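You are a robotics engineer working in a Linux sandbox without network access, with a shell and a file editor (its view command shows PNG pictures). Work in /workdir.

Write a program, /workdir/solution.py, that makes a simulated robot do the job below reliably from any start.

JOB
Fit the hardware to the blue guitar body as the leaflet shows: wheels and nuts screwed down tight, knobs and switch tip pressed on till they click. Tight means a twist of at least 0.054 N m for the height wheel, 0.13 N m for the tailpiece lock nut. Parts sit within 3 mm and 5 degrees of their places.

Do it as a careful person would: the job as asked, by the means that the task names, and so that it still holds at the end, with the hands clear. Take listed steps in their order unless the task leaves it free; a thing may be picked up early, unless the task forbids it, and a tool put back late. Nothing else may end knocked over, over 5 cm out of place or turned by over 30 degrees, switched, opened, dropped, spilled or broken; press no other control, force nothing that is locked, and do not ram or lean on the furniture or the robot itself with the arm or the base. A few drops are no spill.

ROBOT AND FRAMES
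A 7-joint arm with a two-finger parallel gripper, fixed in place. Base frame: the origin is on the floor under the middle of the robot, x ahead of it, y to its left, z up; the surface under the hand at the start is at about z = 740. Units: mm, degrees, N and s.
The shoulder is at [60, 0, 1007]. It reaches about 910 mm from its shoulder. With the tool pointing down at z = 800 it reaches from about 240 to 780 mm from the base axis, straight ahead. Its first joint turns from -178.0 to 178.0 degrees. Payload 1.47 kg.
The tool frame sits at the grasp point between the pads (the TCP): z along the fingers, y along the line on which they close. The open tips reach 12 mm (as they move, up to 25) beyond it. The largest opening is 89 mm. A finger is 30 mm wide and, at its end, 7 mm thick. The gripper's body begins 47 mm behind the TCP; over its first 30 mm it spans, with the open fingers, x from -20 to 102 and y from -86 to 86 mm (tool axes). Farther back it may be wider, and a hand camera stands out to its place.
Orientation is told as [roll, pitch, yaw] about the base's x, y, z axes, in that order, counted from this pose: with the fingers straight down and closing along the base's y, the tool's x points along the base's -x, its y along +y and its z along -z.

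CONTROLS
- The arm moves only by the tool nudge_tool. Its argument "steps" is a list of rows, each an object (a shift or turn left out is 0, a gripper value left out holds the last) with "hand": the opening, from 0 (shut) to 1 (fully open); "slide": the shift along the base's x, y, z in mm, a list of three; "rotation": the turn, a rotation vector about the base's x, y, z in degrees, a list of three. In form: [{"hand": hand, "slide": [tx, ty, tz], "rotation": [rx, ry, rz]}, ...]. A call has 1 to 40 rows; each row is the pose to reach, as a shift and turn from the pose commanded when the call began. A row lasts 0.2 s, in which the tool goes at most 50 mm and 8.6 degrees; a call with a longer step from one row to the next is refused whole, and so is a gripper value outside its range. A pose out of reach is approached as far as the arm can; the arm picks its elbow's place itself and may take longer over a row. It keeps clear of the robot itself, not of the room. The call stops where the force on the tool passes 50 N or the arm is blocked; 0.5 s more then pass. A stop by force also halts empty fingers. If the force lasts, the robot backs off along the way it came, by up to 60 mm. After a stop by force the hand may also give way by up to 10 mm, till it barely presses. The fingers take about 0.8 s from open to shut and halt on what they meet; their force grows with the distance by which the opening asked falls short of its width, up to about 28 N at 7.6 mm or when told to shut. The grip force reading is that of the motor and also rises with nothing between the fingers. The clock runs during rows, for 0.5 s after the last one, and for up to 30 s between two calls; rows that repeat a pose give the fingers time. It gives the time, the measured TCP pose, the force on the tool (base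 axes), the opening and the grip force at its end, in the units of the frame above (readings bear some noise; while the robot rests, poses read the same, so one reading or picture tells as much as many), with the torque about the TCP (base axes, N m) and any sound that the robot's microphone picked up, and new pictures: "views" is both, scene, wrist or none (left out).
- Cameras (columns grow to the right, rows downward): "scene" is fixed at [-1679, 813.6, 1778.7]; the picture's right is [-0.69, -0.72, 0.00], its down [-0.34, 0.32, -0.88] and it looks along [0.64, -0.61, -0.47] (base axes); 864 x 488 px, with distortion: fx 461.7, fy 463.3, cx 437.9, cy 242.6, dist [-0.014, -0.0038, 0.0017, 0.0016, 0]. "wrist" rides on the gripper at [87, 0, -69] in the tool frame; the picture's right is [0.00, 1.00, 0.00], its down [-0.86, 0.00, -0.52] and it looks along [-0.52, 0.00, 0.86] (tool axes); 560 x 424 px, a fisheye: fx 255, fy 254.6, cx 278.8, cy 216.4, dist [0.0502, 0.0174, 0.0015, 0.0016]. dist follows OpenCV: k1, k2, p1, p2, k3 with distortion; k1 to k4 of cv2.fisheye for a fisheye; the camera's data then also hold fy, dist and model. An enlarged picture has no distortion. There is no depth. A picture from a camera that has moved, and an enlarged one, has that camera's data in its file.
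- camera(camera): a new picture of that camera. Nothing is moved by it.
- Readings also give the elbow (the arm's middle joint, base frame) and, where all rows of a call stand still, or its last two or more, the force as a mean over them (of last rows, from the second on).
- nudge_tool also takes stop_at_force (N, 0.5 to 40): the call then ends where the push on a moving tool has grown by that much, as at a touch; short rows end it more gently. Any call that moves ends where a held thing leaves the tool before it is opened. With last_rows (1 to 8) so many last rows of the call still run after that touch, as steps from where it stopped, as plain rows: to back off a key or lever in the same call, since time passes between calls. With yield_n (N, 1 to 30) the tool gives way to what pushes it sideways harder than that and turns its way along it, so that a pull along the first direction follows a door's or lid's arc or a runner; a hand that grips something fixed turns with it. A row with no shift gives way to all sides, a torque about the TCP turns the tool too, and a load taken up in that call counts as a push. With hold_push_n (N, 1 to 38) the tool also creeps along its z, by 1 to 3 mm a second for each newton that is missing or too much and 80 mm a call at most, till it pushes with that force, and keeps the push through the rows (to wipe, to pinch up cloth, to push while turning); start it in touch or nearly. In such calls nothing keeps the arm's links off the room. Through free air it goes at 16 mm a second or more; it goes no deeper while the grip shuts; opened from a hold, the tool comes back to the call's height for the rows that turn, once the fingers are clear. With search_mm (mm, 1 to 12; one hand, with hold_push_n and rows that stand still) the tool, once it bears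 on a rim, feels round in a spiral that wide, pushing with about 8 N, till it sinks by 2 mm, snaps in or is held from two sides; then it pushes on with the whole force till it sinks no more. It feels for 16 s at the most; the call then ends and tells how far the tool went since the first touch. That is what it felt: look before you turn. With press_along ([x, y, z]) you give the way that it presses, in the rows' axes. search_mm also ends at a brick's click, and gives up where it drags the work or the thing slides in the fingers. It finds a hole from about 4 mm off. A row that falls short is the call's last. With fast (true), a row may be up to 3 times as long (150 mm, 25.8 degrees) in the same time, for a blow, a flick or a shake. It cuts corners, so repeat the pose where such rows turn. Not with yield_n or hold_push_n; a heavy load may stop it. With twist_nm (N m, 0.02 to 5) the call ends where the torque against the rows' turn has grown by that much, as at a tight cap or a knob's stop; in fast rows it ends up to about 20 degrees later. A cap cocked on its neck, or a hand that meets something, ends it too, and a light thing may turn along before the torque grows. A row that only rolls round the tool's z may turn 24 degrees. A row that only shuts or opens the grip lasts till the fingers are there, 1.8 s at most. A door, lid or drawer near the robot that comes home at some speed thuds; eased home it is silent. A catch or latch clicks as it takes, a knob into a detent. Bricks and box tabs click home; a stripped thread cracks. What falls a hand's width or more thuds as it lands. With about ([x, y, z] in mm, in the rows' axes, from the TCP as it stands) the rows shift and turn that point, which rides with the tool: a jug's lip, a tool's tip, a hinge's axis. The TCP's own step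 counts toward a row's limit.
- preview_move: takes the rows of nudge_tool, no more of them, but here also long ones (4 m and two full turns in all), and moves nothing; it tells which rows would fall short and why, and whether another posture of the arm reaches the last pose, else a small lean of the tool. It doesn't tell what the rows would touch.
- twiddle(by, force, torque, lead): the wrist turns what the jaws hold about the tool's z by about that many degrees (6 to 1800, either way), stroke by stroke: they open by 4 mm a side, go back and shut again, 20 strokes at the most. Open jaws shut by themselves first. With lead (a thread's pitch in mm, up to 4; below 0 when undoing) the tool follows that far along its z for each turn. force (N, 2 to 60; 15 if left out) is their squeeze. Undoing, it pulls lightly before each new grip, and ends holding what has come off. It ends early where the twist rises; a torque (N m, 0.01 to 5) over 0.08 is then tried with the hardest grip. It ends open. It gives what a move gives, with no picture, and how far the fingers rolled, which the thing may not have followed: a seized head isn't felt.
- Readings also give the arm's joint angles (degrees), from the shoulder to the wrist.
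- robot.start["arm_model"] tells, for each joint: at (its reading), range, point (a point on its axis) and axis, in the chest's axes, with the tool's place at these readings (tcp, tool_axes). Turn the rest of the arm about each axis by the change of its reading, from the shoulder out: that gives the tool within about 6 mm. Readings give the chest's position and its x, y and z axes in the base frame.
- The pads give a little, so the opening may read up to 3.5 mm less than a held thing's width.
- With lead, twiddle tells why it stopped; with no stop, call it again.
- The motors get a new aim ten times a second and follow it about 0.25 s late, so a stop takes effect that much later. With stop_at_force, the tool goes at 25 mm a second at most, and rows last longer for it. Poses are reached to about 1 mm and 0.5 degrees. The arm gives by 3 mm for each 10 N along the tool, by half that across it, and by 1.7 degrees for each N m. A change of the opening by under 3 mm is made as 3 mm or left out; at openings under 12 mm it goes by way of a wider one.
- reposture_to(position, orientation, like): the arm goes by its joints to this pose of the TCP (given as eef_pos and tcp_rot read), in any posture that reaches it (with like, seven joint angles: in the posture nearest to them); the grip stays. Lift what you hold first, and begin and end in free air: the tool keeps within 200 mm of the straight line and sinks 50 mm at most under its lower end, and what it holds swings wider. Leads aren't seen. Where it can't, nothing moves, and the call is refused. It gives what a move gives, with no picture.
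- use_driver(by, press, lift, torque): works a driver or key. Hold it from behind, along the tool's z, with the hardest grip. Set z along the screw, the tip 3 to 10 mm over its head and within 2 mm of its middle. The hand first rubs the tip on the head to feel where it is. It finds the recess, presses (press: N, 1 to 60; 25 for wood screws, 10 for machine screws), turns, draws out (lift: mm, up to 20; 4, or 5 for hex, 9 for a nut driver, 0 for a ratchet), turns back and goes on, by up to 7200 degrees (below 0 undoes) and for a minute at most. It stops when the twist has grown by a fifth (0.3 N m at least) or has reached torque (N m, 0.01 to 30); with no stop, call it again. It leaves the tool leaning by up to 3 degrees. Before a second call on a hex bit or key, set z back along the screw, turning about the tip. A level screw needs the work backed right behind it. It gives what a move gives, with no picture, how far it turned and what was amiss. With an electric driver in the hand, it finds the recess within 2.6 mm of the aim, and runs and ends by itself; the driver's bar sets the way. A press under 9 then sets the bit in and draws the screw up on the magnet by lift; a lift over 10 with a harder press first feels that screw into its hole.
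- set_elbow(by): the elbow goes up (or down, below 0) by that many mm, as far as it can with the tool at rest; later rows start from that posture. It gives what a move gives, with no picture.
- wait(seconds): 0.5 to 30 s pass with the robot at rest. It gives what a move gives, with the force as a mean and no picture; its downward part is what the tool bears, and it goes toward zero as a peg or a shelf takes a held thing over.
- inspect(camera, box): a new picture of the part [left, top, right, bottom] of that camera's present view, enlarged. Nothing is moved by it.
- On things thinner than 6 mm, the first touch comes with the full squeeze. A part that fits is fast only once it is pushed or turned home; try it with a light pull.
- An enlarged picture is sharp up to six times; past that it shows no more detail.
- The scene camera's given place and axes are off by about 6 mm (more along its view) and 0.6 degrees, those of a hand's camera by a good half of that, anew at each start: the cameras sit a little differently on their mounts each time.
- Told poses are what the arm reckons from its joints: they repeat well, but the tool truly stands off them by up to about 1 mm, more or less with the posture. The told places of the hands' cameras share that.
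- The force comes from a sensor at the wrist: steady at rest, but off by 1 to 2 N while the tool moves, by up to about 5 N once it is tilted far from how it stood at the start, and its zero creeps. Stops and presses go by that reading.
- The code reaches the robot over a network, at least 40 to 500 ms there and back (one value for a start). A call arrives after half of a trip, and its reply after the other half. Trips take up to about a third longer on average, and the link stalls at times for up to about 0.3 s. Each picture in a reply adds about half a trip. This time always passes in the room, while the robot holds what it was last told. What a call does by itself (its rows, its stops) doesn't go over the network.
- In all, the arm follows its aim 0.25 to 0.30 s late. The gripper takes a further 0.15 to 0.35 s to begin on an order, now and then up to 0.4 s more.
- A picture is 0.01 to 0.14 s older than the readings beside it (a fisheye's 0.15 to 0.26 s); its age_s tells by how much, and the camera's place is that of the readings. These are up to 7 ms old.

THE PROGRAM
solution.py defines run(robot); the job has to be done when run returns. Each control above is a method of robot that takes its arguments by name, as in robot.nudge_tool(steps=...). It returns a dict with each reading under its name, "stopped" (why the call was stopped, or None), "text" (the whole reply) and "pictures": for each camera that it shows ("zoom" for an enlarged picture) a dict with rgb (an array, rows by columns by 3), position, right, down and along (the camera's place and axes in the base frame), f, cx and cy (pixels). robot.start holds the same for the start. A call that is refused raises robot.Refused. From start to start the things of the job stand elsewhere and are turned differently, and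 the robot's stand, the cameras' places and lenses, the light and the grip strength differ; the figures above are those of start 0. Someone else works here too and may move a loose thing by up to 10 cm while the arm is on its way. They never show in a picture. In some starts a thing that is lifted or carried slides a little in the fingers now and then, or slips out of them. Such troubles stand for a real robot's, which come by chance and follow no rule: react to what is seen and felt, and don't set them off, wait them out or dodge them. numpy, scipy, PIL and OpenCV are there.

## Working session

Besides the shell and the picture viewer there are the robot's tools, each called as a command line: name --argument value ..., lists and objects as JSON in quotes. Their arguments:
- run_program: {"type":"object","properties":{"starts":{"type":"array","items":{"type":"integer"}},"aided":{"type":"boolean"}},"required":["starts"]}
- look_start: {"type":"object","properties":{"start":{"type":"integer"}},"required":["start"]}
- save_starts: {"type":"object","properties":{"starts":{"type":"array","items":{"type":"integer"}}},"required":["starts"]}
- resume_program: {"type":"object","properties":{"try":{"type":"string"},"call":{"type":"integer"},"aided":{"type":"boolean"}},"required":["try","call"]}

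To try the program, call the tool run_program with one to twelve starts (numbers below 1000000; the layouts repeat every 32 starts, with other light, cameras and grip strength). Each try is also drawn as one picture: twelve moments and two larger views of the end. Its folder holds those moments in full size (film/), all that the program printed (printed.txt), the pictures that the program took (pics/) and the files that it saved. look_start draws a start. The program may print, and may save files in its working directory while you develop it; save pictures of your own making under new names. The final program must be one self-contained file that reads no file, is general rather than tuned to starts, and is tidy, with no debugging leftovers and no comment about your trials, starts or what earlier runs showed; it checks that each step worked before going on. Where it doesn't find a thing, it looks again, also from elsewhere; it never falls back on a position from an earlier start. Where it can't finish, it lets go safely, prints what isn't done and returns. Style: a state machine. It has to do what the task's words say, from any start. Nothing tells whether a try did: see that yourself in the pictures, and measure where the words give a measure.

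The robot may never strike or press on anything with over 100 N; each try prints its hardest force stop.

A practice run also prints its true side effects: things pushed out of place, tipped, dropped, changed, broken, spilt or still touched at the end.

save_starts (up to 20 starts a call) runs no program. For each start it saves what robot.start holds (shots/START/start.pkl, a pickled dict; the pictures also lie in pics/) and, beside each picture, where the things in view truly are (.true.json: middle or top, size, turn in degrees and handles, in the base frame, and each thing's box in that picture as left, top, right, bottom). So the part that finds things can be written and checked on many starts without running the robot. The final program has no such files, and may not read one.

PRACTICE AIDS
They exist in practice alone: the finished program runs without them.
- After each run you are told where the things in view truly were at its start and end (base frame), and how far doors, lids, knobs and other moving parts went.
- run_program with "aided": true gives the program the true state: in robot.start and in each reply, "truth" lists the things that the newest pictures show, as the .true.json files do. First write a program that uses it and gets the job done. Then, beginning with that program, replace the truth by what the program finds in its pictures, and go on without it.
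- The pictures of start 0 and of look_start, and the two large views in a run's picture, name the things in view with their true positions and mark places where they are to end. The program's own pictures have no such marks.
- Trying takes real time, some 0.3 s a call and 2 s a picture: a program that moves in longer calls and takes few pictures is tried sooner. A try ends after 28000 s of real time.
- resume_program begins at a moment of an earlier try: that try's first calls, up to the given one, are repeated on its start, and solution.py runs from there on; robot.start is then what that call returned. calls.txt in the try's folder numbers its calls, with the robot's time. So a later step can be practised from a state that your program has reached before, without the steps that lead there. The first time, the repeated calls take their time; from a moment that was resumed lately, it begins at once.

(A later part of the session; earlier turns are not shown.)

```bash
cd /workdir; cat lg2; for s in 198 206; do echo "=== $s"; ./lg 038_start$s 520 | awk '/switch tip/{f=1} f' | grep -v "^\[.*switch ring" | tail -42; done
```

```text
#!/bin/bash
# condensed log without repeated 'found' lines / switch ring
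grep -v -e "^  found" -e PROFILE runs/$1/log.txt | cut -c1-170 | awk '/^\[/{printf "\n%s |", $0; next}{printf "%s |", $0}' | sed 's/the twist at the wrist rose to the torque asked for/TQ/g; s/; the commanded pose is now the measured one//g; s/ rss [0-9]* cpu [0-9]*//; s/before grasp/bg/; s/  */ /g' | cut -c1-${2:-600}
=== 198
[663 2076s] PICK amber knob | before grasp [-0.5 -0.33 0. ] 0.92 180.70 | short -0.30 -0.30 gripped 24.80 of 25.00 F [0. 0.9 0.5] lean 0.00 moved [0. 0. 0.1] |
[669 2095s] HOVER amber knob | in hand [0.95 0.05 0. ] 0.93 free [0.62 0.05 0.38] -0.03 true [-0.7 1. 0.2] 1 | place [-0.06 0.07 -0. ] 0.75 54.00 | poke (0, 0) off [ 0.08 -0.2 ] touch 10.83 [-0.3 0.8 0.2] push 7.93 [-0.1 0.9 0.1] | lowered 3.63 room 6.00 [-0.3 0.8 0.9] |
[679 2118s] PRESS amber knob | press touch 3.58 | press 20 3.47 [-0.5 0.8 2.3] 0 | !! 685 heard: snap | press 29 2.37 [-0.9 0.8 2.5] 1 |
[687 2143s] CHECK amber knob | check 0.93 3 seat [ 0.09 0.21 -0.07] 0.25 0 | plan [240.7 121.7 6.9] T0 true [ 1.2 -1.5 -0.4] 0 | way 0 |
[694 2153s] PICK black knob | before grasp [-0.22 -0.58 0. ] 0.88 178.36 | short 0.40 0.40 gripped 24.00 of 25.00 F [0.3 1.1 0.2] lean 0.00 moved [ 0.2 -0.1 -1. ] |
[700 2171s] HOVER black knob | in hand [0.8 0.12 0. ] 0.87 free [0.67 0.11 0.23] -0.41 true [-0.8 1.3 0.4] 0 | place [-0.1 -0.02 -0. ] 0.81 55.00 | poke (0, 0) off [-0.53 -0.09] touch 10.67 [0.1 0.9 0.3] push 7.97 [0.1 1. 0.1] | lowered 3.57 room 6.00 [0.1 0.9 0.3] |
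[710 2194s] PRESS black knob | press touch 3.59 | press 20 3.59 [-0.1 1. 1.9] 0 | !! 715 heard: snap | press 29 2.39 [-0.8 0.7 2. ] 1 |
[717 2217s] CHECK black knob | check 0.86 3 seat [ 0.29 0.38 -0.06] 0.25 0 | plan [223. 190.7 -6.1] T0 | way 0 |
[724 2227s] PICK black knob | before grasp [0.27 0.44 0. ] 0.89 161.20 | short 0.30 0.30 gripped 24.00 of 25.00 F [0.1 0.9 0.4] lean 0.00 moved [0. 0. 0.2] |
[730 2247s] HOVER black knob | in hand [0.77 0.12 0. ] 0.90 free [0.53 0.11 0.39] -0.48 true [ 41.3 -33.3 -30.5] 0 | place [ 0.04 -0.19 -0. ] 0.77 51.00 | poke (0, 0) off [0.15 0.28] touch 10.33 [0.1 1. 0.5] push 7.81 [ 1.4 -1.3 -0.2] | lowered 3.51 room 6.00 [0. 0.7 0.9] |
[741 2275s] PRESS black knob | press touch 3.47 | !! 745 heard: snap | press 20 2.47 [0.3 1.1 0.4] 1 |
[747 2292s] CHECK black knob | check 0.87 3 seat [0.27 0.21 0.42] 0.11 0 | plan [ 400.2 -100.1 8.6] T0 true [ 0.1 -0.9 -0.2] 0 | way 0 |
[788 2376s] PICK switch tip | before grasp [-0.33 0.02 0. ] 0.90 75.60 | short 2.07 -0.43 ground -0.25 True | gripped 9.60 of 10.00 F [0.2 0.7 0.5] lean 10.00 moved [0.1 0. 0. ] |
[794 2396s] RESTAGE switch tip | set down short 0.91 lean 0.00 T 78.60 [310.98 2.97 26.44] | plan [309.7 -9.4 4.7] T89 | way 0 |
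[805 2421s] PICK switch tip | before grasp [-0.62 -1.49 0. ] 0.89 48.30 | plan [309.6 -9.3 4.7] T89 | way 0 |
[814 2438s] PICK switch tip | before grasp [-1.04 -1. 0. ] 0.89 49.00 | short 1.59 -0.91 ground -1.00 True | gripped 9.20 of 10.00 F [0.5 0.9 0.2] lean 55.00 moved [0. 0. 0.] |
[821 2457s] HOVER switch tip | in hand [0. 0.04 0.24] 0.83 free [0.5 0.04 0.15] -0.17 | place [ 0.8 -0.03 -0.71] 0.66 316.60 | poke (0, 0) off [ 0.41 -0.23] touch 22.08 [-0.5 0.9 0.5] push 21.75 [-0.6 0.6 0.1] | poke (1.1, 0) off [2.47 1.25] touch 21.68 [-0.5 0.8 0.5] push 21.52 [1.6 1. 5.1] | poke (-1.1, 0) off [-1.44 0.56] touch 19.58 [-0.3 0.6 0.8] push 19.05 [ 1. -1.7 3. ] | lowered 17.79 room 8.00 [ 0.6 0.2 -1.4] |
[841 2501s] PRESS switch tip | press touch 7.47 |
[846 2514s] CHECK switch tip | check 0.12 3 check 0.14 3*** The switch tip does not sit at its place | plan [-112.6 82.5 50.3] T172 | seat [-0.37 0.59 2.2 ] 172.44 0 | way 2 |
[878 2563s] PICK switch tip | before grasp [0.4 0.07 0. ] 0.58 48.30 | short 0.16 0.16 gripped 7.20 of 10.00 F [0.2 0.9 0.2] lean 50.10 moved [-0.1 0. 0.1] |*** Trouble in PICK: the hand did not come away freely (stopped in row 5: the force on the tool changed by as much as was asked; the commanded pose now lies on the row's line, as far along as the tool |
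[885 2584s] RECOVER switch tip | plan [-111.3 83.2 50.4] T180 | seat [0.89 0.23 2.37] 180.00 0 | way 2 |
[897 2605s] PICK switch tip | before grasp [-1.7 0.81 0. ] 0.63 50.40 | short 0.06 0.06 gripped 7.20 of 10.00 F [0.2 1.3 0. ] lean 60.00 moved [0. 0.1 0. ] |*** Trouble in PICK: the hand did not come away freely (stopped in row 4: the force on the tool changed by as much as was asked; the commanded pose now lies on the row's line, as far along as the tool |
[904 2625s] RECOVER switch tip | plan [-113.1 81.1 49.5] T174 | seat [-0.91 -1. 1.41] 173.76 0 | way 5 |
[915 2646s] PICK switch tip | before grasp [-0.37 0.01 0. ] 0.57 72.10 | short -0.22 -0.22 gripped 7.20 of 10.00 F [ 0.7 -0.3 2.7] lean 60.01 moved [-0.1 0.1 1. ] |*** Trouble in PICK: the hand did not come away freely (stopped in row 5: the force on the tool changed by as much as was asked; the commanded pose now lies on the row's line, as far along as the tool |
[921 2666s] RECOVER switch tip | plan [-112. 81.8 49.9] T180 | seat [ 0.15 -1.16 1.95] 180.00 0 | way 5 |
[932 2686s] PICK switch tip | before grasp [-0.62 -0.18 0. ] 0.70 50.40 | short 0.29 0.29 gripped 7.20 of 10.00 F [-1.5 0.9 -0.5] lean 60.00 moved [-1.4 -0.9 0. ] |*** Trouble in PICK: the hand did not come away freely (stopped in row 4: the force on the tool changed by as much as was asked; the commanded pose now lies on the row's line, as far along as the tool |
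[938 2705s] RECOVER switch tip |
[946 2722s] SEARCH switch tip | plan [-125.6 106.3 52. ] T180 | seat [-13.4 22.11 4.04] 180.00 0 | way 3 |
[962 2768s] SHOVE switch tip | plan [-119.2 132.6 4.8] T89 | way 5 |
[977 2811s] PICK switch tip | before grasp [-0.07 -0.36 0. ] 0.85 76.30 | short 1.90 -0.60 ground 0.15 True | gripped 8.40 of 10.00 F [ 0. 0.5 -0.1] lean 0.00 moved [0. 0. 0.] |
[983 2835s] RESTAGE switch tip | set down short -0.12 lean 0.00 T 88.70 [-268.66 116.95 26.02] | plan [-269.6 99.9 4.9] T89 | way 0 |
[995 2860s] PICK switch tip | before grasp [-0.99 -1.03 0. ] 0.92 49.00 | short 1.49 -1.01 ground -1.07 True | gripped 9.60 of 10.00 F [ 0.3 0.4 -0.1] lean 55.00 moved [0. 0.1 0. ] |
[1001 2878s] HOVER switch tip | in hand [ 0. -0.09 0.23] 0.72 free [ 0.36 -0.09 0.15] 0.14 | place [-0.41 -0.9 -0.1 ] 0.71 318.60 | poke (0, 0) off [-0.14 0.02] touch 21.46 [-0.6 -0.1 -0.2] push 19.76 [-2.4 -0.2 0.6] push 17.67 [-0.4 -1.2 2.5] | lowered 17.30 room 6.50 [-0.2 0.5 -0.4] |
[1013 2904s] PRESS switch tip | press touch 17.07 | !! 1018 heard: snap | press 20 11.17 [-4. -4.2 14.9] 1 |
[1020 2925s] CHECK switch tip | check 0.68 3 seat [-0.09 -1.08 0.79] 0.70 0 |
[1029 2937s] INSPECT switch tip rss 193 cpu 245 |
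[1029 2937s] CHECK bridge | check 0.68 3 seat [-0.22 -0.49 0.37] 0.16 0.28 |
[1036 2950s] INSPECT bridge rss 193 cpu 245 |
[1036 2950s] CHECK pickup ring | check 0.76 3 seat [0.39 0.51 0.29] 0.16 0.46 |
[1046 2967s] INSPECT pickup ring rss 193 cpu 246 |
[1046 2967s] CHECK pickup ring | check 0.80 3 seat [-0.87 -0.45 0.33] 0.67 0.11 |
[1053 2980s] INSPECT pickup ring rss 193 cpu 246 |
=== 206
[688 2137s] CHECK black knob | check 0.87 3 seat [-0.09 0.04 -0.19] 0.11 0 | plan [317.5 31.4 6.8] T0 true [-0.5 0.1 -0.1] 0 | way 0 |
[695 2147s] PICK black knob | before grasp [-0.36 -0.45 0. ] 0.90 179.92 | short -0.30 -0.30 gripped 23.90 of 25.00 F [-0.6 0.7 0. ] lean 0.00 moved [0. 0. 0.] |
[702 2167s] HOVER black knob | in hand [0.54 0.2 0. ] 0.93 free [0.47 0.21 0.14] -0.26 true [ 0.7 0. -0.1] 0 | place [ 0.02 -0.04 0. ] 0.74 54.00 | poke (0, 0) off [-0.34 0.25] touch 10.47 [-0.7 0.8 0.1] push 7.97 [-0.5 0.8 -0.2] | lowered 3.37 room 6.00 [-0.6 0.6 0.2] |
[712 2190s] PRESS black knob | press touch 3.62 | !! 715 heard: snap | press 20 3.12 [-0.3 0.6 0. ] 1 |
[717 2205s] CHECK black knob | check 0.83 3 seat [-0.07 0.15 -0.6 ] 0.41 0 | plan [399.8 -98.4 8.6] T0 true [-0.7 0.4 0.1] 0 | way 0 |
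[750 2277s] PICK switch tip | before grasp [-0.3 -0.1 0. ] 0.90 49.00 | short 1.79 -0.71 ground -0.73 True | gripped 9.20 of 10.00 F [-0.9 2. 0.7] lean 55.00 moved [-0.3 -0.4 0. ] |
[757 2299s] HOVER switch tip |*** Trouble in HOVER: the arm did not get where it was sent (None) |
[763 2307s] RECOVER switch tip |
[768 2314s] RESTAGE switch tip |*** Trouble in RESTAGE: the arm did not get where it was sent (None) |
[774 2324s] RECOVER switch tip |
[779 2328s] RESTAGE switch tip |*** Trouble in RESTAGE: the arm did not get where it was sent (None) |
[785 2336s] RECOVER switch tip |
[790 2340s] RESTAGE switch tip |*** Trouble in RESTAGE: the arm did not get where it was sent (None) |
[796 2346s] RECOVER switch tip |
[801 2349s] RESTAGE switch tip |*** Trouble in RESTAGE: the arm did not get where it was sent (None) |
[807 2355s] RECOVER switch tip |
[812 2359s] RESTAGE switch tip |*** Trouble in RESTAGE: the arm did not get where it was sent (None) |
[818 2365s] RECOVER switch tip |
[823 2369s] RESTAGE switch tip |*** Trouble in RESTAGE: the arm did not get where it was sent (None) |
[829 2375s] RECOVER switch tip |
[834 2378s] RESTAGE switch tip |*** Trouble in RESTAGE: the arm did not get where it was sent (None) |
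[840 2385s] RECOVER switch tip |
[845 2388s] RESTAGE switch tip |*** Trouble in RESTAGE: the arm did not get where it was sent (None) |
[851 2394s] RECOVER switch tip |
[856 2398s] RESTAGE switch tip |*** Trouble in RESTAGE: the arm did not get where it was sent (None) |
[862 2404s] RECOVER switch tip | !! 866 heard: thud | !! 866 stopped in row 2: the held thing left the tool; the commanded pose is now the measured one |
[867 2415s] RESTAGE switch tip |*** Trouble in RESTAGE: the switch tip has left the jaws |
[868 2420s] RECOVER switch tip |
[875 2432s] SEARCH switch tip | plan [260.2 -79.4 4.6] T89 | way 2 |
[883 2445s] PICK switch tip | before grasp [-0.11 -0.12 0. ] 0.92 53.90 | short 1.60 -0.90 ground -0.23 True | gripped 9.70 of 10.00 F [-0.5 0.6 -0.2] lean 0.00 moved [0. 0. 0.] |
[889 2470s] RESTAGE switch tip | set down short 0.30 lean 0.00 T 88.60 [270.1 -4.08 25.74] | plan [273.7 -5. 4.6] T89 | way 0 |
[900 2494s] PICK switch tip | before grasp [ 0.16 -0.74 0. ] 0.90 49.00 | short 1.49 -1.01 ground -1.02 True | gripped 9.70 of 10.00 F [-0.4 0.7 -1.3] lean 55.00 moved [-0.1 0. 0. ] |
[907 2520s] HOVER switch tip | in hand [-0. -0.15 0.37] 0.77 free [-0.61 -0.17 0.5 ] 0.09 | place [ 0.62 -0.05 -0.78] 0.66 325.00 | poke (0, 0) off [-0.43 -0.29] touch 22.31 [-0.7 0.4 0.1] push 19.74 [-2.3 1.9 2.4] push 17.98 [-0.6 1.5 2.5] | lowered 17.68 room 6.50 [-0.4 0.8 0. ] |
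[918 2545s] PRESS switch tip | press touch 17.40 | !! 922 heard: snap | press 20 11.41 [-7.1 1. 14.2] 1 |
[924 2564s] CHECK switch tip | check 0.57 3 seat [ 0.08 -0.69 0.38] 1.01 0 |
[931 2574s] INSPECT switch tip rss 192 cpu 218 |
[931 2574s] CHECK bridge | check 0.67 3 seat [-0.07 -0.06 0.24] 0.24 0.04 |
[938 2587s] INSPECT bridge rss 192 cpu 218 |
[938 2587s] CHECK pickup ring | check 0.84 3 seat [-0.22 -0.1 -0. ] 0.19 0.56 |
[945 2600s] INSPECT pickup ring rss 192 cpu 219 |
[945 2600s] CHECK pickup ring | check 0.87 3 seat [-0.51 -0.04 0.08] 0.29 0.08 |
[954 2616s] INSPECT pickup ring rss 192 cpu 219 |
```

```bash
cd /workdir; for s in 198 206 195; do echo "=== $s"; ./lg2 038_start$s 420 | grep -B2 -A3 "passed its limit"; n=$(grep -n "passed its limit" runs/038_start$s/trace.txt | head -1 | cut -d: -f1); sed -n "$((n-5)),$((n+3))p" runs/038_start$s/trace.txt | cut -c1-250; done
```

```text
=== 198
[399 1198s] SCREW lock nut | twiddle 3.00 24.50 None 1060.00 155.40 | twiddle 3.00 21.56 None 1060.00 157.70 | twiddle 1.00 18.61 TQ 63.00 85.70 | yaw (7.0, 816.0) pull 0.02 0.02 [np.float64(0.19), np.float64(0.16), np.float64(0.1), np.float64(0.1), np.float64(0.05), np.float64(-0.02), np.float64(0.08), np.float6 | yaw (5.0, 816.0)[420 1375s] CHECK lock nut | check 0.58 3 seat [-0.17 0.12 0.33] 0.74 0 | plan [ 109.3 
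[427 1385s] PICK lock nut | bg [-0.39 0.12 0. ] 0.70 160.00 | short 0.62 -0.78 gripped 16.30 of 16.70 F [0. 0.6 0.1] lean 10.00 moved [0. 0.1 0.1] |
[434 1406s] RESTAGE lock nut | !! 435 stopped in row 10: the force on the tool passed its limit at 50 N (the readings are from after the stop) |*** Trouble in RESTAGE: the arm did not get where it was sent (stopped in row 10: the force on the tool passed its limit at 50 N (the readings are from after the stop); t |
[435 1409s] RECOVER lock nut |
[436 1413s] RESTAGE lock nut | set down short 0.01 lean 60.00 T 109.90 [274.36 -21.95 27.06] | plan [270.9 -8. 7.5] T89 true [ 0.5 -1.4 -0. ] 90 | way 2 |
[449 1444s] PICK lock nut | bg [-0.2 0.04 -0. ] 0.59 159.00 | short 0.11 0.11 gripped 15.60 of 16.70 F [0. 0.7 0.2] lean 0.00 moved [-0.3 0.1 -0.1] |
430 1397.6 PICK lock nut nudge_tool (20, None, [0.1, 0.1, -28.9], [0.0, 0.0, 0.0]) 2.5 -> [356.8, 31.8, 771.9] [0.1, -10.1, 80.5] F [-0.1, 0.7, 0.0] w 25.6 j [-7.5, 24.6, 80.3] 
431 1399.8 PICK lock nut nudge_tool (7, None, [-0.0, 0.0, -3.1], [0.0, 0.0, 0.0]) 2.5 -> [357.1, 31.9, 769.1] [0.0, -10.1, 80.4] F [0.0, 0.7, 0.1] w 25.6 j [-7.6, 25.6, 79.5] 
432 1400.8 PICK lock nut nudge_tool (1, None, [0.0, -0.0, -0.6], [0.0, 0.0, 0.0]) 2.5 -> [356.9, 31.5, 767.7] [0.0, -10.1, 80.4] F [0.0, 0.7, -0.1] w 25.6 j [-7.7, 26.0, 79.2] 
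433 1403.1 PICK lock nut nudge_tool (3, 0.0, [0.0, 0.0, 0.0], [0.0, 0.0, 0.0]) -> [356.9, 31.6, 767.8] [0.0, -10.1, 80.5] F [0.0, 0.6, 0.1] w 16.3 j [-7.7, 26.0, 79.2] 
434 1406.5 PICK lock nut nudge_tool (13, None, [0.0, 0.0, 32.0], [0.0, 0.0, 0.0]) 12 -> [356.7, 32.1, 799.6] [0.0, -10.1, 80.5] F [-0.2, 0.6, -0.4] w 16.3 j [-6.1, 18.0, 85.9] 
435 1409.2 RESTAGE lock nut nudge_tool (10, None, [45.5, 45.6, 0.0], [0.0, -0.0, -0.0]) -> [402.6, 76.9, 824.5] [0.0, -10.1, 80.4] F [-0.2, 0.6, -0.1] w 16.3 j [-0.6, 17.8, 93.9] stopped in row 10: the force on the tool passed its limit at
436 1412.6 RECOVER lock nut nudge_tool (13, None, [0.0, 0.0, 32.0], [0.0, 0.0, 0.0]) 12 -> [403.0, 77.2, 856.2] [0.0, -10.2, 80.5] F [0.0, 0.6, -0.5] w 16.3 j [-0.2, 15.3, 96.3] 
437 1419.8 RESTAGE lock nut nudge_tool (31, None, [201.4, -23.8, -43.9], [-32.1, -89.2, 133.0]) -> [603.6, 53.1, 813.0] [0.3, 59.9, -119.9] F [0.3, 0.6, -0.3] w 16.3 j [-13.9, 92.6, -144.0] 
438 1424.6 RESTAGE lock nut nudge_tool (20, None, [0.1, 0.1, -29.8], [0.0, 0.0, 0.0]) 2.5 -> [604.1, 53.7, 782.8] [0.2, 59.9, -120.0] F [0.4, 0.6, -0.1] w 16.3 j [-14.7, 95.4, -147.4] 
=== 206
[384 1147s] SCREW lock nut | twiddle 3.00 24.50 None 1080.00 168.20 | twiddle 3.00 21.50 None 1080.00 168.50 | yaw (-131.0, 816.0) pull 0.00 0.00 [np.float64(0.16), np.float64(0.23), np.float64(0.18), np.float64(0.18), np.float64(0.14), np.float64(0.04), np.float64(-0.02), np.f | yaw (-143.0, 816.0)[405 1312s] CHECK lock nut | check 0.61 3 seat [-0.15 -0.1 0.47] 0.75 0 | plan [ 100.7 -185.4 -4.8] T92 | way 2 |
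[413 1323s] PICK lock nut | bg [-0.04 0.39 0. ] 0.61 156.00 | short -0.27 -0.27 gripped 15.60 of 16.70 F [-0.6 -0.1 0.1] lean 10.00 moved [0. 0. 0.] |
[419 1343s] RESTAGE lock nut | !! 420 stopped in row 8: the force on the tool passed its limit at 50 N (the readings are from after the stop) |*** Trouble in RESTAGE: the arm did not get where it was sent (stopped in row 8: the force on the tool passed its limit at 50 N (the readings are from after the stop); th |
[420 1345s] RECOVER lock nut |
[421 1349s] RESTAGE lock nut | set down short -0.29 lean 60.00 T 42.04 [-242.48 -93.86 27.31] | plan [-238.4 -89.4 5.6] T0 true [-0. 0.2 -0.6] 0 | way 0 |
[436 1384s] PICK lock nut | bg [ 0.05 -0.2 0. ] 0.70 165.50 | short -0.00 -0.00 gripped 16.80 of 16.70 F [-0.5 0.1 0.1] lean 0.00 moved [ 0. 0. -0.1] |
414 1330.4 PICK lock nut nudge_tool (23, 0.2890888638920135, [-145.0, -97.7, -137.1], [-8.5, 7.7, -101.6]) -> [294.0, -165.1, 800.6] [-0.1, 9.9, -3.2] F [-0.6, -0.1, 0.2] w 25.5 j [-13.9, -11.3, 159.6] 
416 1335.7 PICK lock nut nudge_tool (20, None, [0.1, -0.1, -29.1], [0.0, 0.0, 0.0]) 2.5 -> [294.6, -165.6, 771.1] [-0.1, 9.9, -3.2] F [-0.4, -0.3, 0.0] w 25.5 j [-14.2, -10.7, 159.3] 
417 1337.7 PICK lock nut nudge_tool (6, None, [-0.0, 0.0, -3.0], [0.0, 0.0, 0.0]) 2.5 -> [294.4, -165.5, 768.0] [-0.1, 9.9, -3.2] F [-0.6, -0.2, 0.2] w 25.5 j [-14.2, -10.6, 159.3] 
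418 1339.5 PICK lock nut nudge_tool (3, 0.0, [0.0, 0.0, 0.0], [0.0, 0.0, 0.0]) -> [294.4, -165.5, 768.0] [-0.1, 9.9, -3.2] F [-0.6, -0.1, 0.1] w 15.6 j [-14.2, -10.6, 159.3] 
419 1343.0 PICK lock nut nudge_tool (13, None, [0.0, 0.1, 32.0], [0.0, 0.0, 0.0]) 12 -> [294.2, -165.3, 800.8] [-0.2, 9.8, -3.1] F [-0.5, -0.1, 0.0] w 15.6 j [-13.7, -11.2, 159.5] 
420 1345.3 RESTAGE lock nut nudge_tool (8, None, [48.0, -0.0, -0.0], [-0.0, 0.0, -0.0]) -> [343.3, -165.6, 826.1] [-0.1, 10.1, -3.1] F [-2.5, -0.2, 5.6] w 15.6 j [-11.2, -7.5, 160.6] stopped in row 8: the force on the tool passed its limit at 
421 1348.8 RECOVER lock nut nudge_tool (13, None, [0.0, 0.1, 32.0], [0.0, 0.0, 0.0]) 12 -> [342.6, -165.1, 856.3] [0.0, 10.1, -3.1] F [-0.8, -0.1, -0.1] w 15.6 j [-10.8, -7.7, 160.7] 
422 1355.3 RESTAGE lock nut nudge_tool (28, None, [48.5, 342.8, -44.0], [-60.2, 23.9, 131.6]) -> [391.0, 177.3, 812.0] [0.2, 60.4, 140.0] F [-0.7, 1.3, 1.3] w 15.6 j [54.1, -79.9, 158.8] 
423 1356.6 RESTAGE lock nut set_elbow 300 -> [391.1, 177.3, 812.0] [0.2, 60.4, 140.0] F [-0.8, 1.3, 1.2] w 15.6 j [44.1, -77.5, 158.0] 
=== 195
[609 2058s] CHECK amber knob | check 0.92 3 seat [ 0.39 0.19 -0.09] 0.20 0 | plan [ 152.2 -186.2 0.3] T43 true [-0.3 0.1 -0.5] 40 | way 2 |
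[616 2069s] PICK amber knob | bg [-0. -0.14 -0. ] 0.71 158.08 | short -0.52 -0.52 gripped 24.80 of 25.00 F [0.8 0.9 0.8] lean 10.08 moved [0. 0. 0.1] |
[623 2089s] RESTAGE amber knob | !! 624 stopped in row 7: the force on the tool passed its limit at 50 N (the readings are from after the stop) |*** Trouble in RESTAGE: the arm did not get where it was sent (stopped in row 7: the force on the tool passed its limit at 50 N (the readings are from after the stop); th |
[624 2091s] RECOVER amber knob |
[626 2096s] RESTAGE amber knob | set down short 0.46 lean 30.00 T 11.82 [269.96 20.09 31.91] | plan [268. 19. 7.] T0 true [-0.8 -0.5 -0.2] 0 | way 0 |
[640 2127s] PICK amber knob | bg [-0. 0.32 0. ] 0.92 178.88 | short -0.50 -0.50 gripped 24.40 of 25.00 F [0.9 0.3 0.7] lean 0.00 moved [-0.1 0. 0. ] |
618 2075.5 PICK amber knob set_elbow 300 -> [287.9, -172.6, 804.8] [-10.0, -0.2, 166.2] F [0.9, 1.1, 0.7] w 33.7 j [-24.1, 4.5, -32.4] 
620 2081.1 PICK amber knob nudge_tool (20, None, [1.1, 5.0, -28.7], [0.0, 0.0, 0.0]) 2.5 -> [288.3, -167.6, 775.3] [-10.0, -0.2, 166.2] F [0.9, 0.5, 0.6] w 33.7 j [-25.2, 10.4, -36.6] 
621 2083.3 PICK amber knob nudge_tool (6, None, [0.2, 0.5, -2.9], [0.0, 0.0, 0.0]) 2.5 -> [289.3, -167.2, 772.3] [-10.0, -0.2, 166.2] F [1.1, 1.0, 0.7] w 33.7 j [-25.3, 11.5, -37.3] 
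622 2085.4 PICK amber knob nudge_tool (3, 0.0, [0.0, 0.0, 0.0], [0.0, 0.0, 0.0]) -> [289.3, -167.2, 772.4] [-10.0, -0.2, 166.2] F [0.8, 0.9, 0.8] w 24.8 j [-25.3, 11.5, -37.3] 
623 2089.0 PICK amber knob nudge_tool (13, None, [-1.3, -5.4, 31.5], [0.0, 0.0, 0.0]) 12 -> [287.7, -172.3, 804.5] [-10.0, -0.2, 166.2] F [1.1, 0.9, 0.5] w 24.8 j [-24.1, 4.5, -32.4] 
624 2091.3 RESTAGE amber knob nudge_tool (7, None, [49.1, 0.1, 0.0], [0.0, -0.0, -0.0]) -> [342.0, -173.8, 823.7] [-9.9, 0.5, 166.2] F [0.5, 1.0, 1.4] w 24.1 j [-21.3, 9.1, -29.6] stopped in row 7: the force on the tool passed its limit at 
625 2094.9 RECOVER amber knob nudge_tool (13, None, [-1.3, -5.3, 31.5], [0.0, 0.0, 0.0]) 12 -> [339.5, -179.4, 855.3] [-10.0, 0.6, 166.1] F [1.1, 0.9, 0.3] w 24.1 j [-21.0, 5.8, -27.4] 
626 2096.2 RECOVER amber knob set_elbow 300 -> [339.5, -179.2, 855.1] [-10.0, 0.5, 166.1] F [1.2, 0.9, 0.4] w 24.1 j [-21.0, 5.8, -27.4] 
627 2100.9 RESTAGE amber knob nudge_tool (18, None, [167.6, -104.6, -38.1], [5.0, 31.5, -22.9]) -> [507.7, -284.2, 816.3] [-0.3, -29.9, 140.3] F [1.0, 1.1, 1.2] w 24.1 j [-19.0, 15.2, -2.2] 
```

```bash
cd /workdir; awk '$1>=745 && $1<=790' runs/038_start206/trace.txt | cut -c1-220; echo; ./lg2 038_start204 420 | grep -B3 -A7 "Trouble"
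```

```text
745 2270.4 CHECK switch ring nudge_tool (6, None, [-9.1, 9.7, 60.5], [0.0, 0.0, -3.5]) -> [561.3, 55.9, 914.5] [-0.1, 0.0, 152.2] F [-0.5, 0.6, -0.1] w 88.3 j [14.7, -2.9, 36.2] 
747 2273.2 CHECK switch ring nudge_tool (8, None, [-85.8, 67.2, -0.1], [-0.0, 0.0, 26.4]) -> [475.4, 122.8, 913.9] [-0.1, 0.2, 178.3] F [-0.5, 0.5, -0.1] w 88.3 j [19.8, 1.6, 16.9] 
749 2276.7 CHECK switch ring nudge_tool (11, None, [-28.4, -59.6, 0.0], [-0.0, 0.0, -43.2]) -> [447.0, 64.0, 914.0] [0.1, 0.1, 135.2] F [-0.5, 0.7, -0.2] w 88.3 j [17.6, 4.1, 50.9] 
751 2284.2 PICK switch tip nudge_tool (23, 0.2137232845894263, [-128.1, -499.3, -101.5], [-32.6, -44.5, 15.5]) -> [319.4, -436.0, 812.4] [0.2, 55.1, 152.4] F [-0.5, 1.9, 0.9] w 18.4 j [-125.6, -31.4, -39.9] 
752 2285.8 PICK switch tip set_elbow 300 -> [319.4, -435.4, 812.3] [0.2, 55.0, 152.3] F [-0.6, 2.1, 0.9] w 18.4 j [-153.7, -57.1, -4.8] 
754 2291.3 PICK switch tip nudge_tool (21, None, [-0.1, 0.1, -31.4], [0.0, 0.0, 0.0]) 2.5 -> [319.5, -435.8, 781.5] [0.1, 55.0, 152.3] F [-0.5, 2.0, 0.7] w 18.4 j [-153.4, -52.2, -13.3] 
755 2293.4 PICK switch tip nudge_tool (7, None, [-0.1, 0.1, -3.1], [0.0, 0.0, 0.0]) 2.5 -> [319.6, -435.1, 779.9] [0.1, 55.0, 152.2] F [-0.5, 2.5, 1.3] w 18.9 j [-153.5, -52.0, -13.6] stopped in row 7: the force on the t
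756 2295.2 PICK switch tip nudge_tool (3, 0.0, [0.0, 0.0, 0.0], [0.0, 0.0, 0.0]) -> [319.3, -435.5, 779.9] [0.1, 55.0, 152.2] F [-0.9, 2.0, 0.7] w 9.2 j [-153.5, -52.1, -13.6] 
757 2298.6 PICK switch tip nudge_tool (13, None, [0.0, 0.0, 32.0], [0.0, 0.0, 0.0]) 12 -> [319.2, -435.7, 811.4] [0.1, 55.0, 152.3] F [-0.7, 2.0, 0.6] w 9.2 j [-149.3, -55.7, -8.1] 
758 2300.0 HOVER switch tip set_elbow 300 -> [319.2, -435.8, 811.4] [0.1, 55.0, 152.2] F [-0.6, 1.8, 0.8] w 9.2 j [-158.5, -58.5, -1.8] 
759 2301.8 HOVER switch tip nudge_tool (5, None, [-0.1, -0.3, 155.4], [-0.0, 0.0, -0.0]) -> [318.6, -436.2, 966.7] [0.1, 55.0, 152.3] F [-0.6, 1.9, 0.7] w 9.2 j [-140.8, -97.2, 51.5] 
761 2304.5 HOVER switch tip nudge_tool (10, None, [-11.4, 19.5, 65.1], [38.4, 40.3, -28.9]) -> [308.7, -419.6, 1021.2] [-5.5, 8.7, 125.7] F [-0.6, 0.9, 0.1] w 9.2 j [-173.0, -176.5, 171.9] 
763 2306.9 HOVER switch tip nudge_tool (28, None, [112.9, 186.4, -35.7], [-2.8, 13.5, 166.8]) -> [323.8, -390.2, 1016.6] [-2.1, 9.1, 151.5] F [-0.5, 0.9, -0.3] w 9.2 j [-172.8, -176.5, 149.5] 
764 2308.1 RECOVER switch tip set_elbow 300 -> [323.8, -390.3, 1016.6] [-2.1, 9.1, 151.4] F [-0.5, 0.8, -0.4] w 9.2 j [-172.8, -176.5, 149.6] 
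765 2309.3 RECOVER switch tip nudge_tool (2, None, [0.0, -0.1, 0.0], [-0.0, -0.0, -0.1]) -> [323.8, -390.3, 1016.6] [-2.1, 9.1, 151.4] F [-0.5, 0.8, 0.0] w 9.2 j [-172.8, -176.5, 149.6] 
767 2313.8 RECOVER switch tip nudge_tool (24, None, [3.8, -5.7, 7.9], [-19.6, 6.1, 168.7]) -> [326.0, -393.3, 1022.2] [7.8, -1.0, -86.4] F [-0.7, 0.7, -0.2] w 9.2 j [-173.6, -176.5, 27.8] 
769 2315.7 RESTAGE switch tip set_elbow 300 -> [326.1, -393.2, 1022.2] [7.8, -1.0, -86.4] F [-0.7, 0.7, -0.4] w 9.2 j [-173.6, -176.5, 27.9] 
770 2316.9 RESTAGE switch tip nudge_tool (2, None, [0.1, 0.1, 0.0], [-0.0, -0.0, -0.0]) -> [326.1, -393.2, 1022.2] [7.8, -1.0, -86.4] F [-0.6, 0.8, -0.4] w 9.2 j [-173.6, -176.5, 27.9] 
772 2320.0 RESTAGE switch tip nudge_tool (24, None, [4.3, -6.4, 7.9], [-13.7, 1.9, 166.3]) -> [326.5, -394.4, 1024.6] [3.1, -6.6, -17.3] F [-0.4, 0.8, -0.3] w 9.2 j [-173.5, -176.5, -41.2] 
774 2323.6 RESTAGE switch tip nudge_tool (28, None, [140.5, -0.5, -172.6], [-12.3, -0.7, 166.7]) -> [374.4, -394.2, 967.8] [-3.3, -7.0, 41.1] F [-0.7, 0.9, -0.1] w 9.2 j [-173.5, -176.5, -95.3] 
775 2324.8 RECOVER switch tip set_elbow 300 -> [374.3, -394.1, 967.8] [-3.3, -7.0, 41.1] F [-0.7, 1.0, -0.5] w 9.2 j [-173.5, -176.5, -95.3] 
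776 2326.0 RECOVER switch tip nudge_tool (2, None, [-0.1, 0.5, 0.0], [0.0, -0.0, -0.0]) -> [374.3, -394.1, 967.8] [-3.3, -7.0, 41.1] F [-0.7, 0.9, -0.3] w 9.2 j [-173.5, -176.5, -95.3] 
778 2328.1 RECOVER switch tip nudge_tool (13, None, [-12.2, 15.3, 64.3], [-7.4, 4.3, 87.5]) -> [369.3, -387.0, 988.9] [-5.7, -5.0, 70.2] F [-0.5, 0.9, -0.3] w 9.2 j [-173.4, -176.4, -124.0] 
780 2330.2 RESTAGE switch tip set_elbow 300 -> [368.9, -387.5, 988.9] [-5.7, -5.0, 70.1] F [-0.5, 0.7, -0.5] w 9.2 j [-173.4, -176.4, -124.0] 
781 2331.4 RESTAGE switch tip nudge_tool (2, None, [-0.3, -0.4, 0.0], [0.0, -0.0, -0.1]) -> [368.9, -387.5, 988.9] [-5.7, -5.0, 70.1] F [-0.6, 0.7, -0.5] w 9.2 j [-173.4, -176.4, -124.0] 
783 2333.1 RESTAGE switch tip nudge_tool (9, None, [-6.9, 8.7, 43.2], [-6.1, 5.0, 58.6]) -> [365.4, -384.1, 1002.0] [-6.8, -3.2, 88.5] F [-0.5, 0.8, -0.1] w 9.2 j [-173.2, -176.5, -142.3] 
785 2335.7 RESTAGE switch tip nudge_tool (23, None, [126.8, -10.9, -186.4], [-7.8, 2.9, 91.5]) -> [399.5, -385.3, 956.9] [-7.8, -0.3, 113.4] F [-0.5, 0.8, -0.5] w 9.2 j [-173.7, -176.4, -165.1] 
786 2336.9 RECOVER switch tip set_elbow 300 -> [399.3, -385.4, 957.1] [-7.8, -0.4, 113.4] F [-0.5, 0.9, -0.4] w 9.2 j [-173.6, -176.4, -165.1] 
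787 2338.2 RECOVER switch tip nudge_tool (2, None, [-0.2, -0.1, 10.2], [0.1, 0.0, -0.0]) -> [399.3, -385.4, 967.3] [-7.8, -0.4, 113.4] F [-0.8, 1.0, -0.4] w 9.2 j [-173.6, -176.5, -164.8] 
789 2339.6 RECOVER switch tip nudge_tool (4, None, [-19.2, 21.8, 65.0], [-4.5, 6.4, 18.0]) -> [391.4, -377.5, 989.5] [-7.5, 0.0, 119.3] F [-0.3, 0.8, -0.3] w 9.2 j [-173.7, -176.5, -170.5] 

[700 2000s] CHECK switch ring | check 0.79 3 seat [0.13 0.39 0.1 ] 0.31 0 | plan [365.9 -61.7 4.5] T89 | way 0 |
[708 2010s] PICK switch tip | bg [0.18 0.1 0. ] 0.89 48.30 | short 1.89 -0.61 ground -0.62 True | gripped 9.30 of 10.00 F [-3.3 -0.4 -2.1] lean 55.00 moved [ 0. 0. -0.1] |
[715 2031s] HOVER switch tip | in hand [ 0. -0.05 -0.63] 0.75 free [ 0.39 -0.1 -0.7 ] -0.27 | place [ 0.25 -0.03 -0. ] 0.66 322.10 | poke (0, 0) off [-0.2 0.15] touch 21.90 [1.5 0. 1.1] push 21.81 [2.3 0.7 2.4] | poke (1.1, 0) off [1.99 0.4 ] touch 21.56 [1.1 0. 0.6] push 21.62 [ 1.5 -0.9 5.9] | poke (-1.1, 0) off [-1.02 -0.12] touch 19.05 [3.3 0.7 3.6] | lowered 18.05 room 8.00 [ 2.5 0.5 -1.3] |
[739 2077s] PRESS switch tip | press touch 20.60 | press 20 6.30 [0.5 0.1 0.5] 0 | press 29 6.00 [-3.1 0. 10.8] 0 | press 38 6.20 [-9.3 -0.4 26.5] 0 |*** Trouble in PRESS: the arm did not get where it was sent (None) |
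[747 2112s] RECOVER switch tip |
[748 2115s] CHECK switch tip | check 0.13 3 check 0.14 3*** The switch tip does not sit at its place | plan [-104. 101.6 48.9] T89 | seat [ 0.75 15.26 -7.31] 88.70 0 | way 2 |
[776 2151s] PICK switch tip | bg [-0.32 -0.45 0. ] 0.53 47.60 | short -0.04 -0.04 gripped 16.50 of 16.00 F [0.6 0.3 0.3] lean 1.30 moved [0.1 0. 0.2] |
[782 2173s] RESTAGE switch tip | set down short 0.40 lean 0.00 T 89.70 [-258.65 98.03 28.27] | plan [-270.3 100.2 5. ] T89 | way 0 |
[793 2198s] PICK switch tip | bg [-1.03 -0.5 0. ] 0.90 48.30 | short 1.59 -0.91 ground -0.89 True | gripped 9.60 of 10.00 F [-3.4 -0.5 -2.1] lean 55.00 moved [0. 0. 0.] |
[799 2217s] HOVER switch tip | in hand [ 0. 0.04 -0.12] 0.70 free [ 0.87 0.01 -0.3 ] -0.00 | place [ 0.62 0.27 -0.37] 0.67 318.60 | poke (0, 0) off [0.51 0.07] touch 22.15 [ 1.1 -0.1 1. ] push 19.83 [-1.6 -0.9 3.5] push 17.76 [-0.9 0.9 3.8] | lowered 17.58 room 6.50 [ 1. -0.1 0.6] |
[811 2241s] PRESS switch tip | press touch 17.60 | !! 815 heard: snap | press 20 11.50 [-5.8 -0.5 16.4] 1 |
```

```bash
cd /workdir; ./lg2 038_start205 420 | grep -A12 "gold humb" | head -30;  grep found runs/038_start205/log.txt; ./lg2 038_start206 420 | grep -B1 -A7 "held thing left" | head -24
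```

```text
[565 1861s] CHECK black humbucker | check 0.89 3 seat [-0.2 -0.01 0.58] 0.08 0.23 | plan [-510.5 210.7 0.4] T0 true [ 0.3 -0.7 -0.1] 0 |*** Trouble in PLAN: there is no room to take the gold humbucker |
[572 1872s] RECOVER gold humbucker | plan [-510.3 210.8 0.4] T0 true [ 0.2 -0.5 -0.1] 0 |*** Trouble in PLAN: there is no room to take the gold humbucker |
[578 1884s] RECOVER gold humbucker | plan [-510.5 210.7 0.4] T0 true [ 0.3 -0.7 -0.1] 0 |*** Trouble in PLAN: there is no room to take the gold humbucker |
[584 1894s] RECOVER gold humbucker | plan [-510.4 210.5 0.4] T0 true [ 0.4 -0.6 -0.1] 0 |*** Trouble in PLAN: there is no room to take the gold humbucker |
[590 1905s] RECOVER gold humbucker | plan [-510.3 210.7 0.4] T0 true [ 0.3 -0.5 -0.1] 0 |*** Trouble in PLAN: there is no room to take the gold humbucker |
[596 1915s] RECOVER gold humbucker | plan [-510.3 210.6 0.4] T0 true [ 0.4 -0.5 -0.1] 0 |*** Trouble in PLAN: there is no room to take the gold humbucker |
[602 1926s] RECOVER gold humbucker | plan [-510.4 210.8 0.4] T0 true [ 0.2 -0.6 -0.1] 0 |*** Trouble in PLAN: there is no room to take the gold humbucker |
[608 1936s] RECOVER gold humbucker | plan [-510.5 210.8 0.4] T0 true [ 0.2 -0.7 -0.1] 0 |*** Trouble in PLAN: there is no room to take the gold humbucker |
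[614 1946s] RECOVER gold humbucker | plan [-510.3 210.8 0.4] T0 true [ 0.2 -0.5 -0.1] 0 |
[620 1956s] GIVE_UP gold humbucker |*** Not done: the gold humbucker at (-91, 0) on the body |*** Not done: the pickup ring at (11, 0) on the body |*** Not done: the pickup ring at (-91, 0) on the body |*** Not done: the amber knob at (71, -88) on the body |*** Not done: the amber knob at (123, -76) on the body |*** Not done: the black knob at (101, -128) on the body |*** Not done: the black knob at (153, -112) on th
  found amber knob [266.6 -11.8   6.8] T0
  found amber knob [278.6 150.1   6.8] T0
  found black humbucker [-256.    41.4   13.2] T0
  found bridge [-439.6   98.5    6.9] T0
  found tailpiece [-259.5 -196.5   -7.3] T0
  found black knob [327.5  40.5   6.8] T0
  found lock nut [ 339.3 -188.3   -7.7] T0
  found black knob [233.8 146.3   6.9] T0
  found switch tip [ 462.2 -123.9   -8.5] T89
  found lock nut [237.4 -81.8   5.4] T0
  found gold humbucker [-510.5  210.7    0.4] T0
[349 1065s] PICK lock nut | bg [-0.02 -0.03 0. ] 0.73 164.50 | short -0.50 -0.50 gripped 15.60 of 16.70 F [-0.4 0.1 0.3] lean 0.00 moved [0. 0. 0.] |
[355 1083s] HOVER lock nut | !! 356 stopped in row 15: the held thing left the tool |*** Trouble in HOVER: the arm did not get where it was sent (stopped in row 15: the held thing left the tool) |
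[356 1087s] RECOVER lock nut |
[363 1098s] SEARCH lock nut | plan [136.7 50.3 49.4] T0 true [-0.6 1.3 -0.6] 0 | way 0 |
[371 1112s] PICK lock nut | bg [-0.26 0.19 0. ] 0.76 165.50 | short -0.40 -0.40 gripped 16.80 of 16.70 F [-0.3 0. 0.1] lean 0.00 moved [0. 0. 0.] |
[377 1134s] HOVER lock nut | in hand [0.57 0.22 0. ] 0.69 free [0.44 0.22 0.26] -0.56 true [ 0.4 -0.2 -0.3] 0 | place [-0.1 0.37 -0. ] 0.71 41.40 | poke (0, 0) off [-0.5 -0.31] touch 25.54 [-0.3 -0.1 0.1] push 24.74 [-0.2 0.5 2.6] | lowered 24.74 room 7.00 [0.3 0. 0.9] |
[384 1147s] SCREW lock nut | twiddle 3.00 24.50 None 1080.00 168.20 | twiddle 3.00 21.50 None 1080.00 168.50 | yaw (-131.0, 816.0) pull 0.00 0.00 [np.float64(0.16), np.float64(0.23), np.float64(0.18), np.float64(0.18), np.float64(0.14), np.float64(0.04), np.float64(-0.02), np.f | yaw (-143.0, 816.0)[405 1312s] CHECK lock nut | check 0.61 3 seat [-0.15 -0.1 0.47] 0.75 0 | plan [ 100.7 -185.4 -4.8] T92 | way 2 |
[413 1323s] PICK lock nut | bg [-0.04 0.39 0. ] 0.61 156.00 | short -0.27 -0.27 gripped 15.60 of 16.70 F [-0.6 -0.1 0.1] lean 10.00 moved [0. 0. 0.] |
[419 1343s] RESTAGE lock nut | !! 420 stopped in row 8: the force on the tool passed its limit at 50 N (the readings are from after the stop) |*** Trouble in RESTAGE: the arm did not get where it was sent (stopped in row 8: the force on the tool passed its limit at 50 N (the readings are from after the stop); th |
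--
[856 2398s] RESTAGE switch tip |*** Trouble in RESTAGE: the arm did not get where it was sent (None) |
[862 2404s] RECOVER switch tip | !! 866 heard: thud | !! 866 stopped in row 2: the held thing left the tool |
[867 2415s] RESTAGE switch tip |*** Trouble in RESTAGE: the switch tip has left the jaws |
[868 2420s] RECOVER switch tip |
[875 2432s] SEARCH switch tip | plan [260.2 -79.4 4.6] T89 | way 2 |
[883 2445s] PICK switch tip | bg [-0.11 -0.12 0. ] 0.92 53.90 | short 1.60 -0.90 ground -0.23 True | gripped 9.70 of 10.00 F [-0.5 0.6 -0.2] lean 0.00 moved [0. 0. 0.] |
[889 2470s] RESTAGE switch tip | set down short 0.30 lean 0.00 T 88.60 [270.1 -4.08 25.74] | plan [273.7 -5. 4.6] T89 | way 0 |
[900 2494s] PICK switch tip | bg [ 0.16 -0.74 0. ] 0.90 49.00 | short 1.49 -1.01 ground -1.02 True | gripped 9.70 of 10.00 F [-0.4 0.7 -1.3] lean 55.00 moved [-0.1 0. 0. ] |
[907 2520s] HOVER switch tip | in hand [-0. -0.15 0.37] 0.77 free [-0.61 -0.17 0.5 ] 0.09 | place [ 0.62 -0.05 -0.78] 0.66 325.00 | poke (0, 0) off [-0.43 -0.29] touch 22.31 [-0.7 0.4 0.1] push 19.74 [-2.3 1.9 2.4] push 17.98 [-0.6 1.5 2.5] | lowered 17.68 room 6.50 [-0.4 0.8 0. ] |
```

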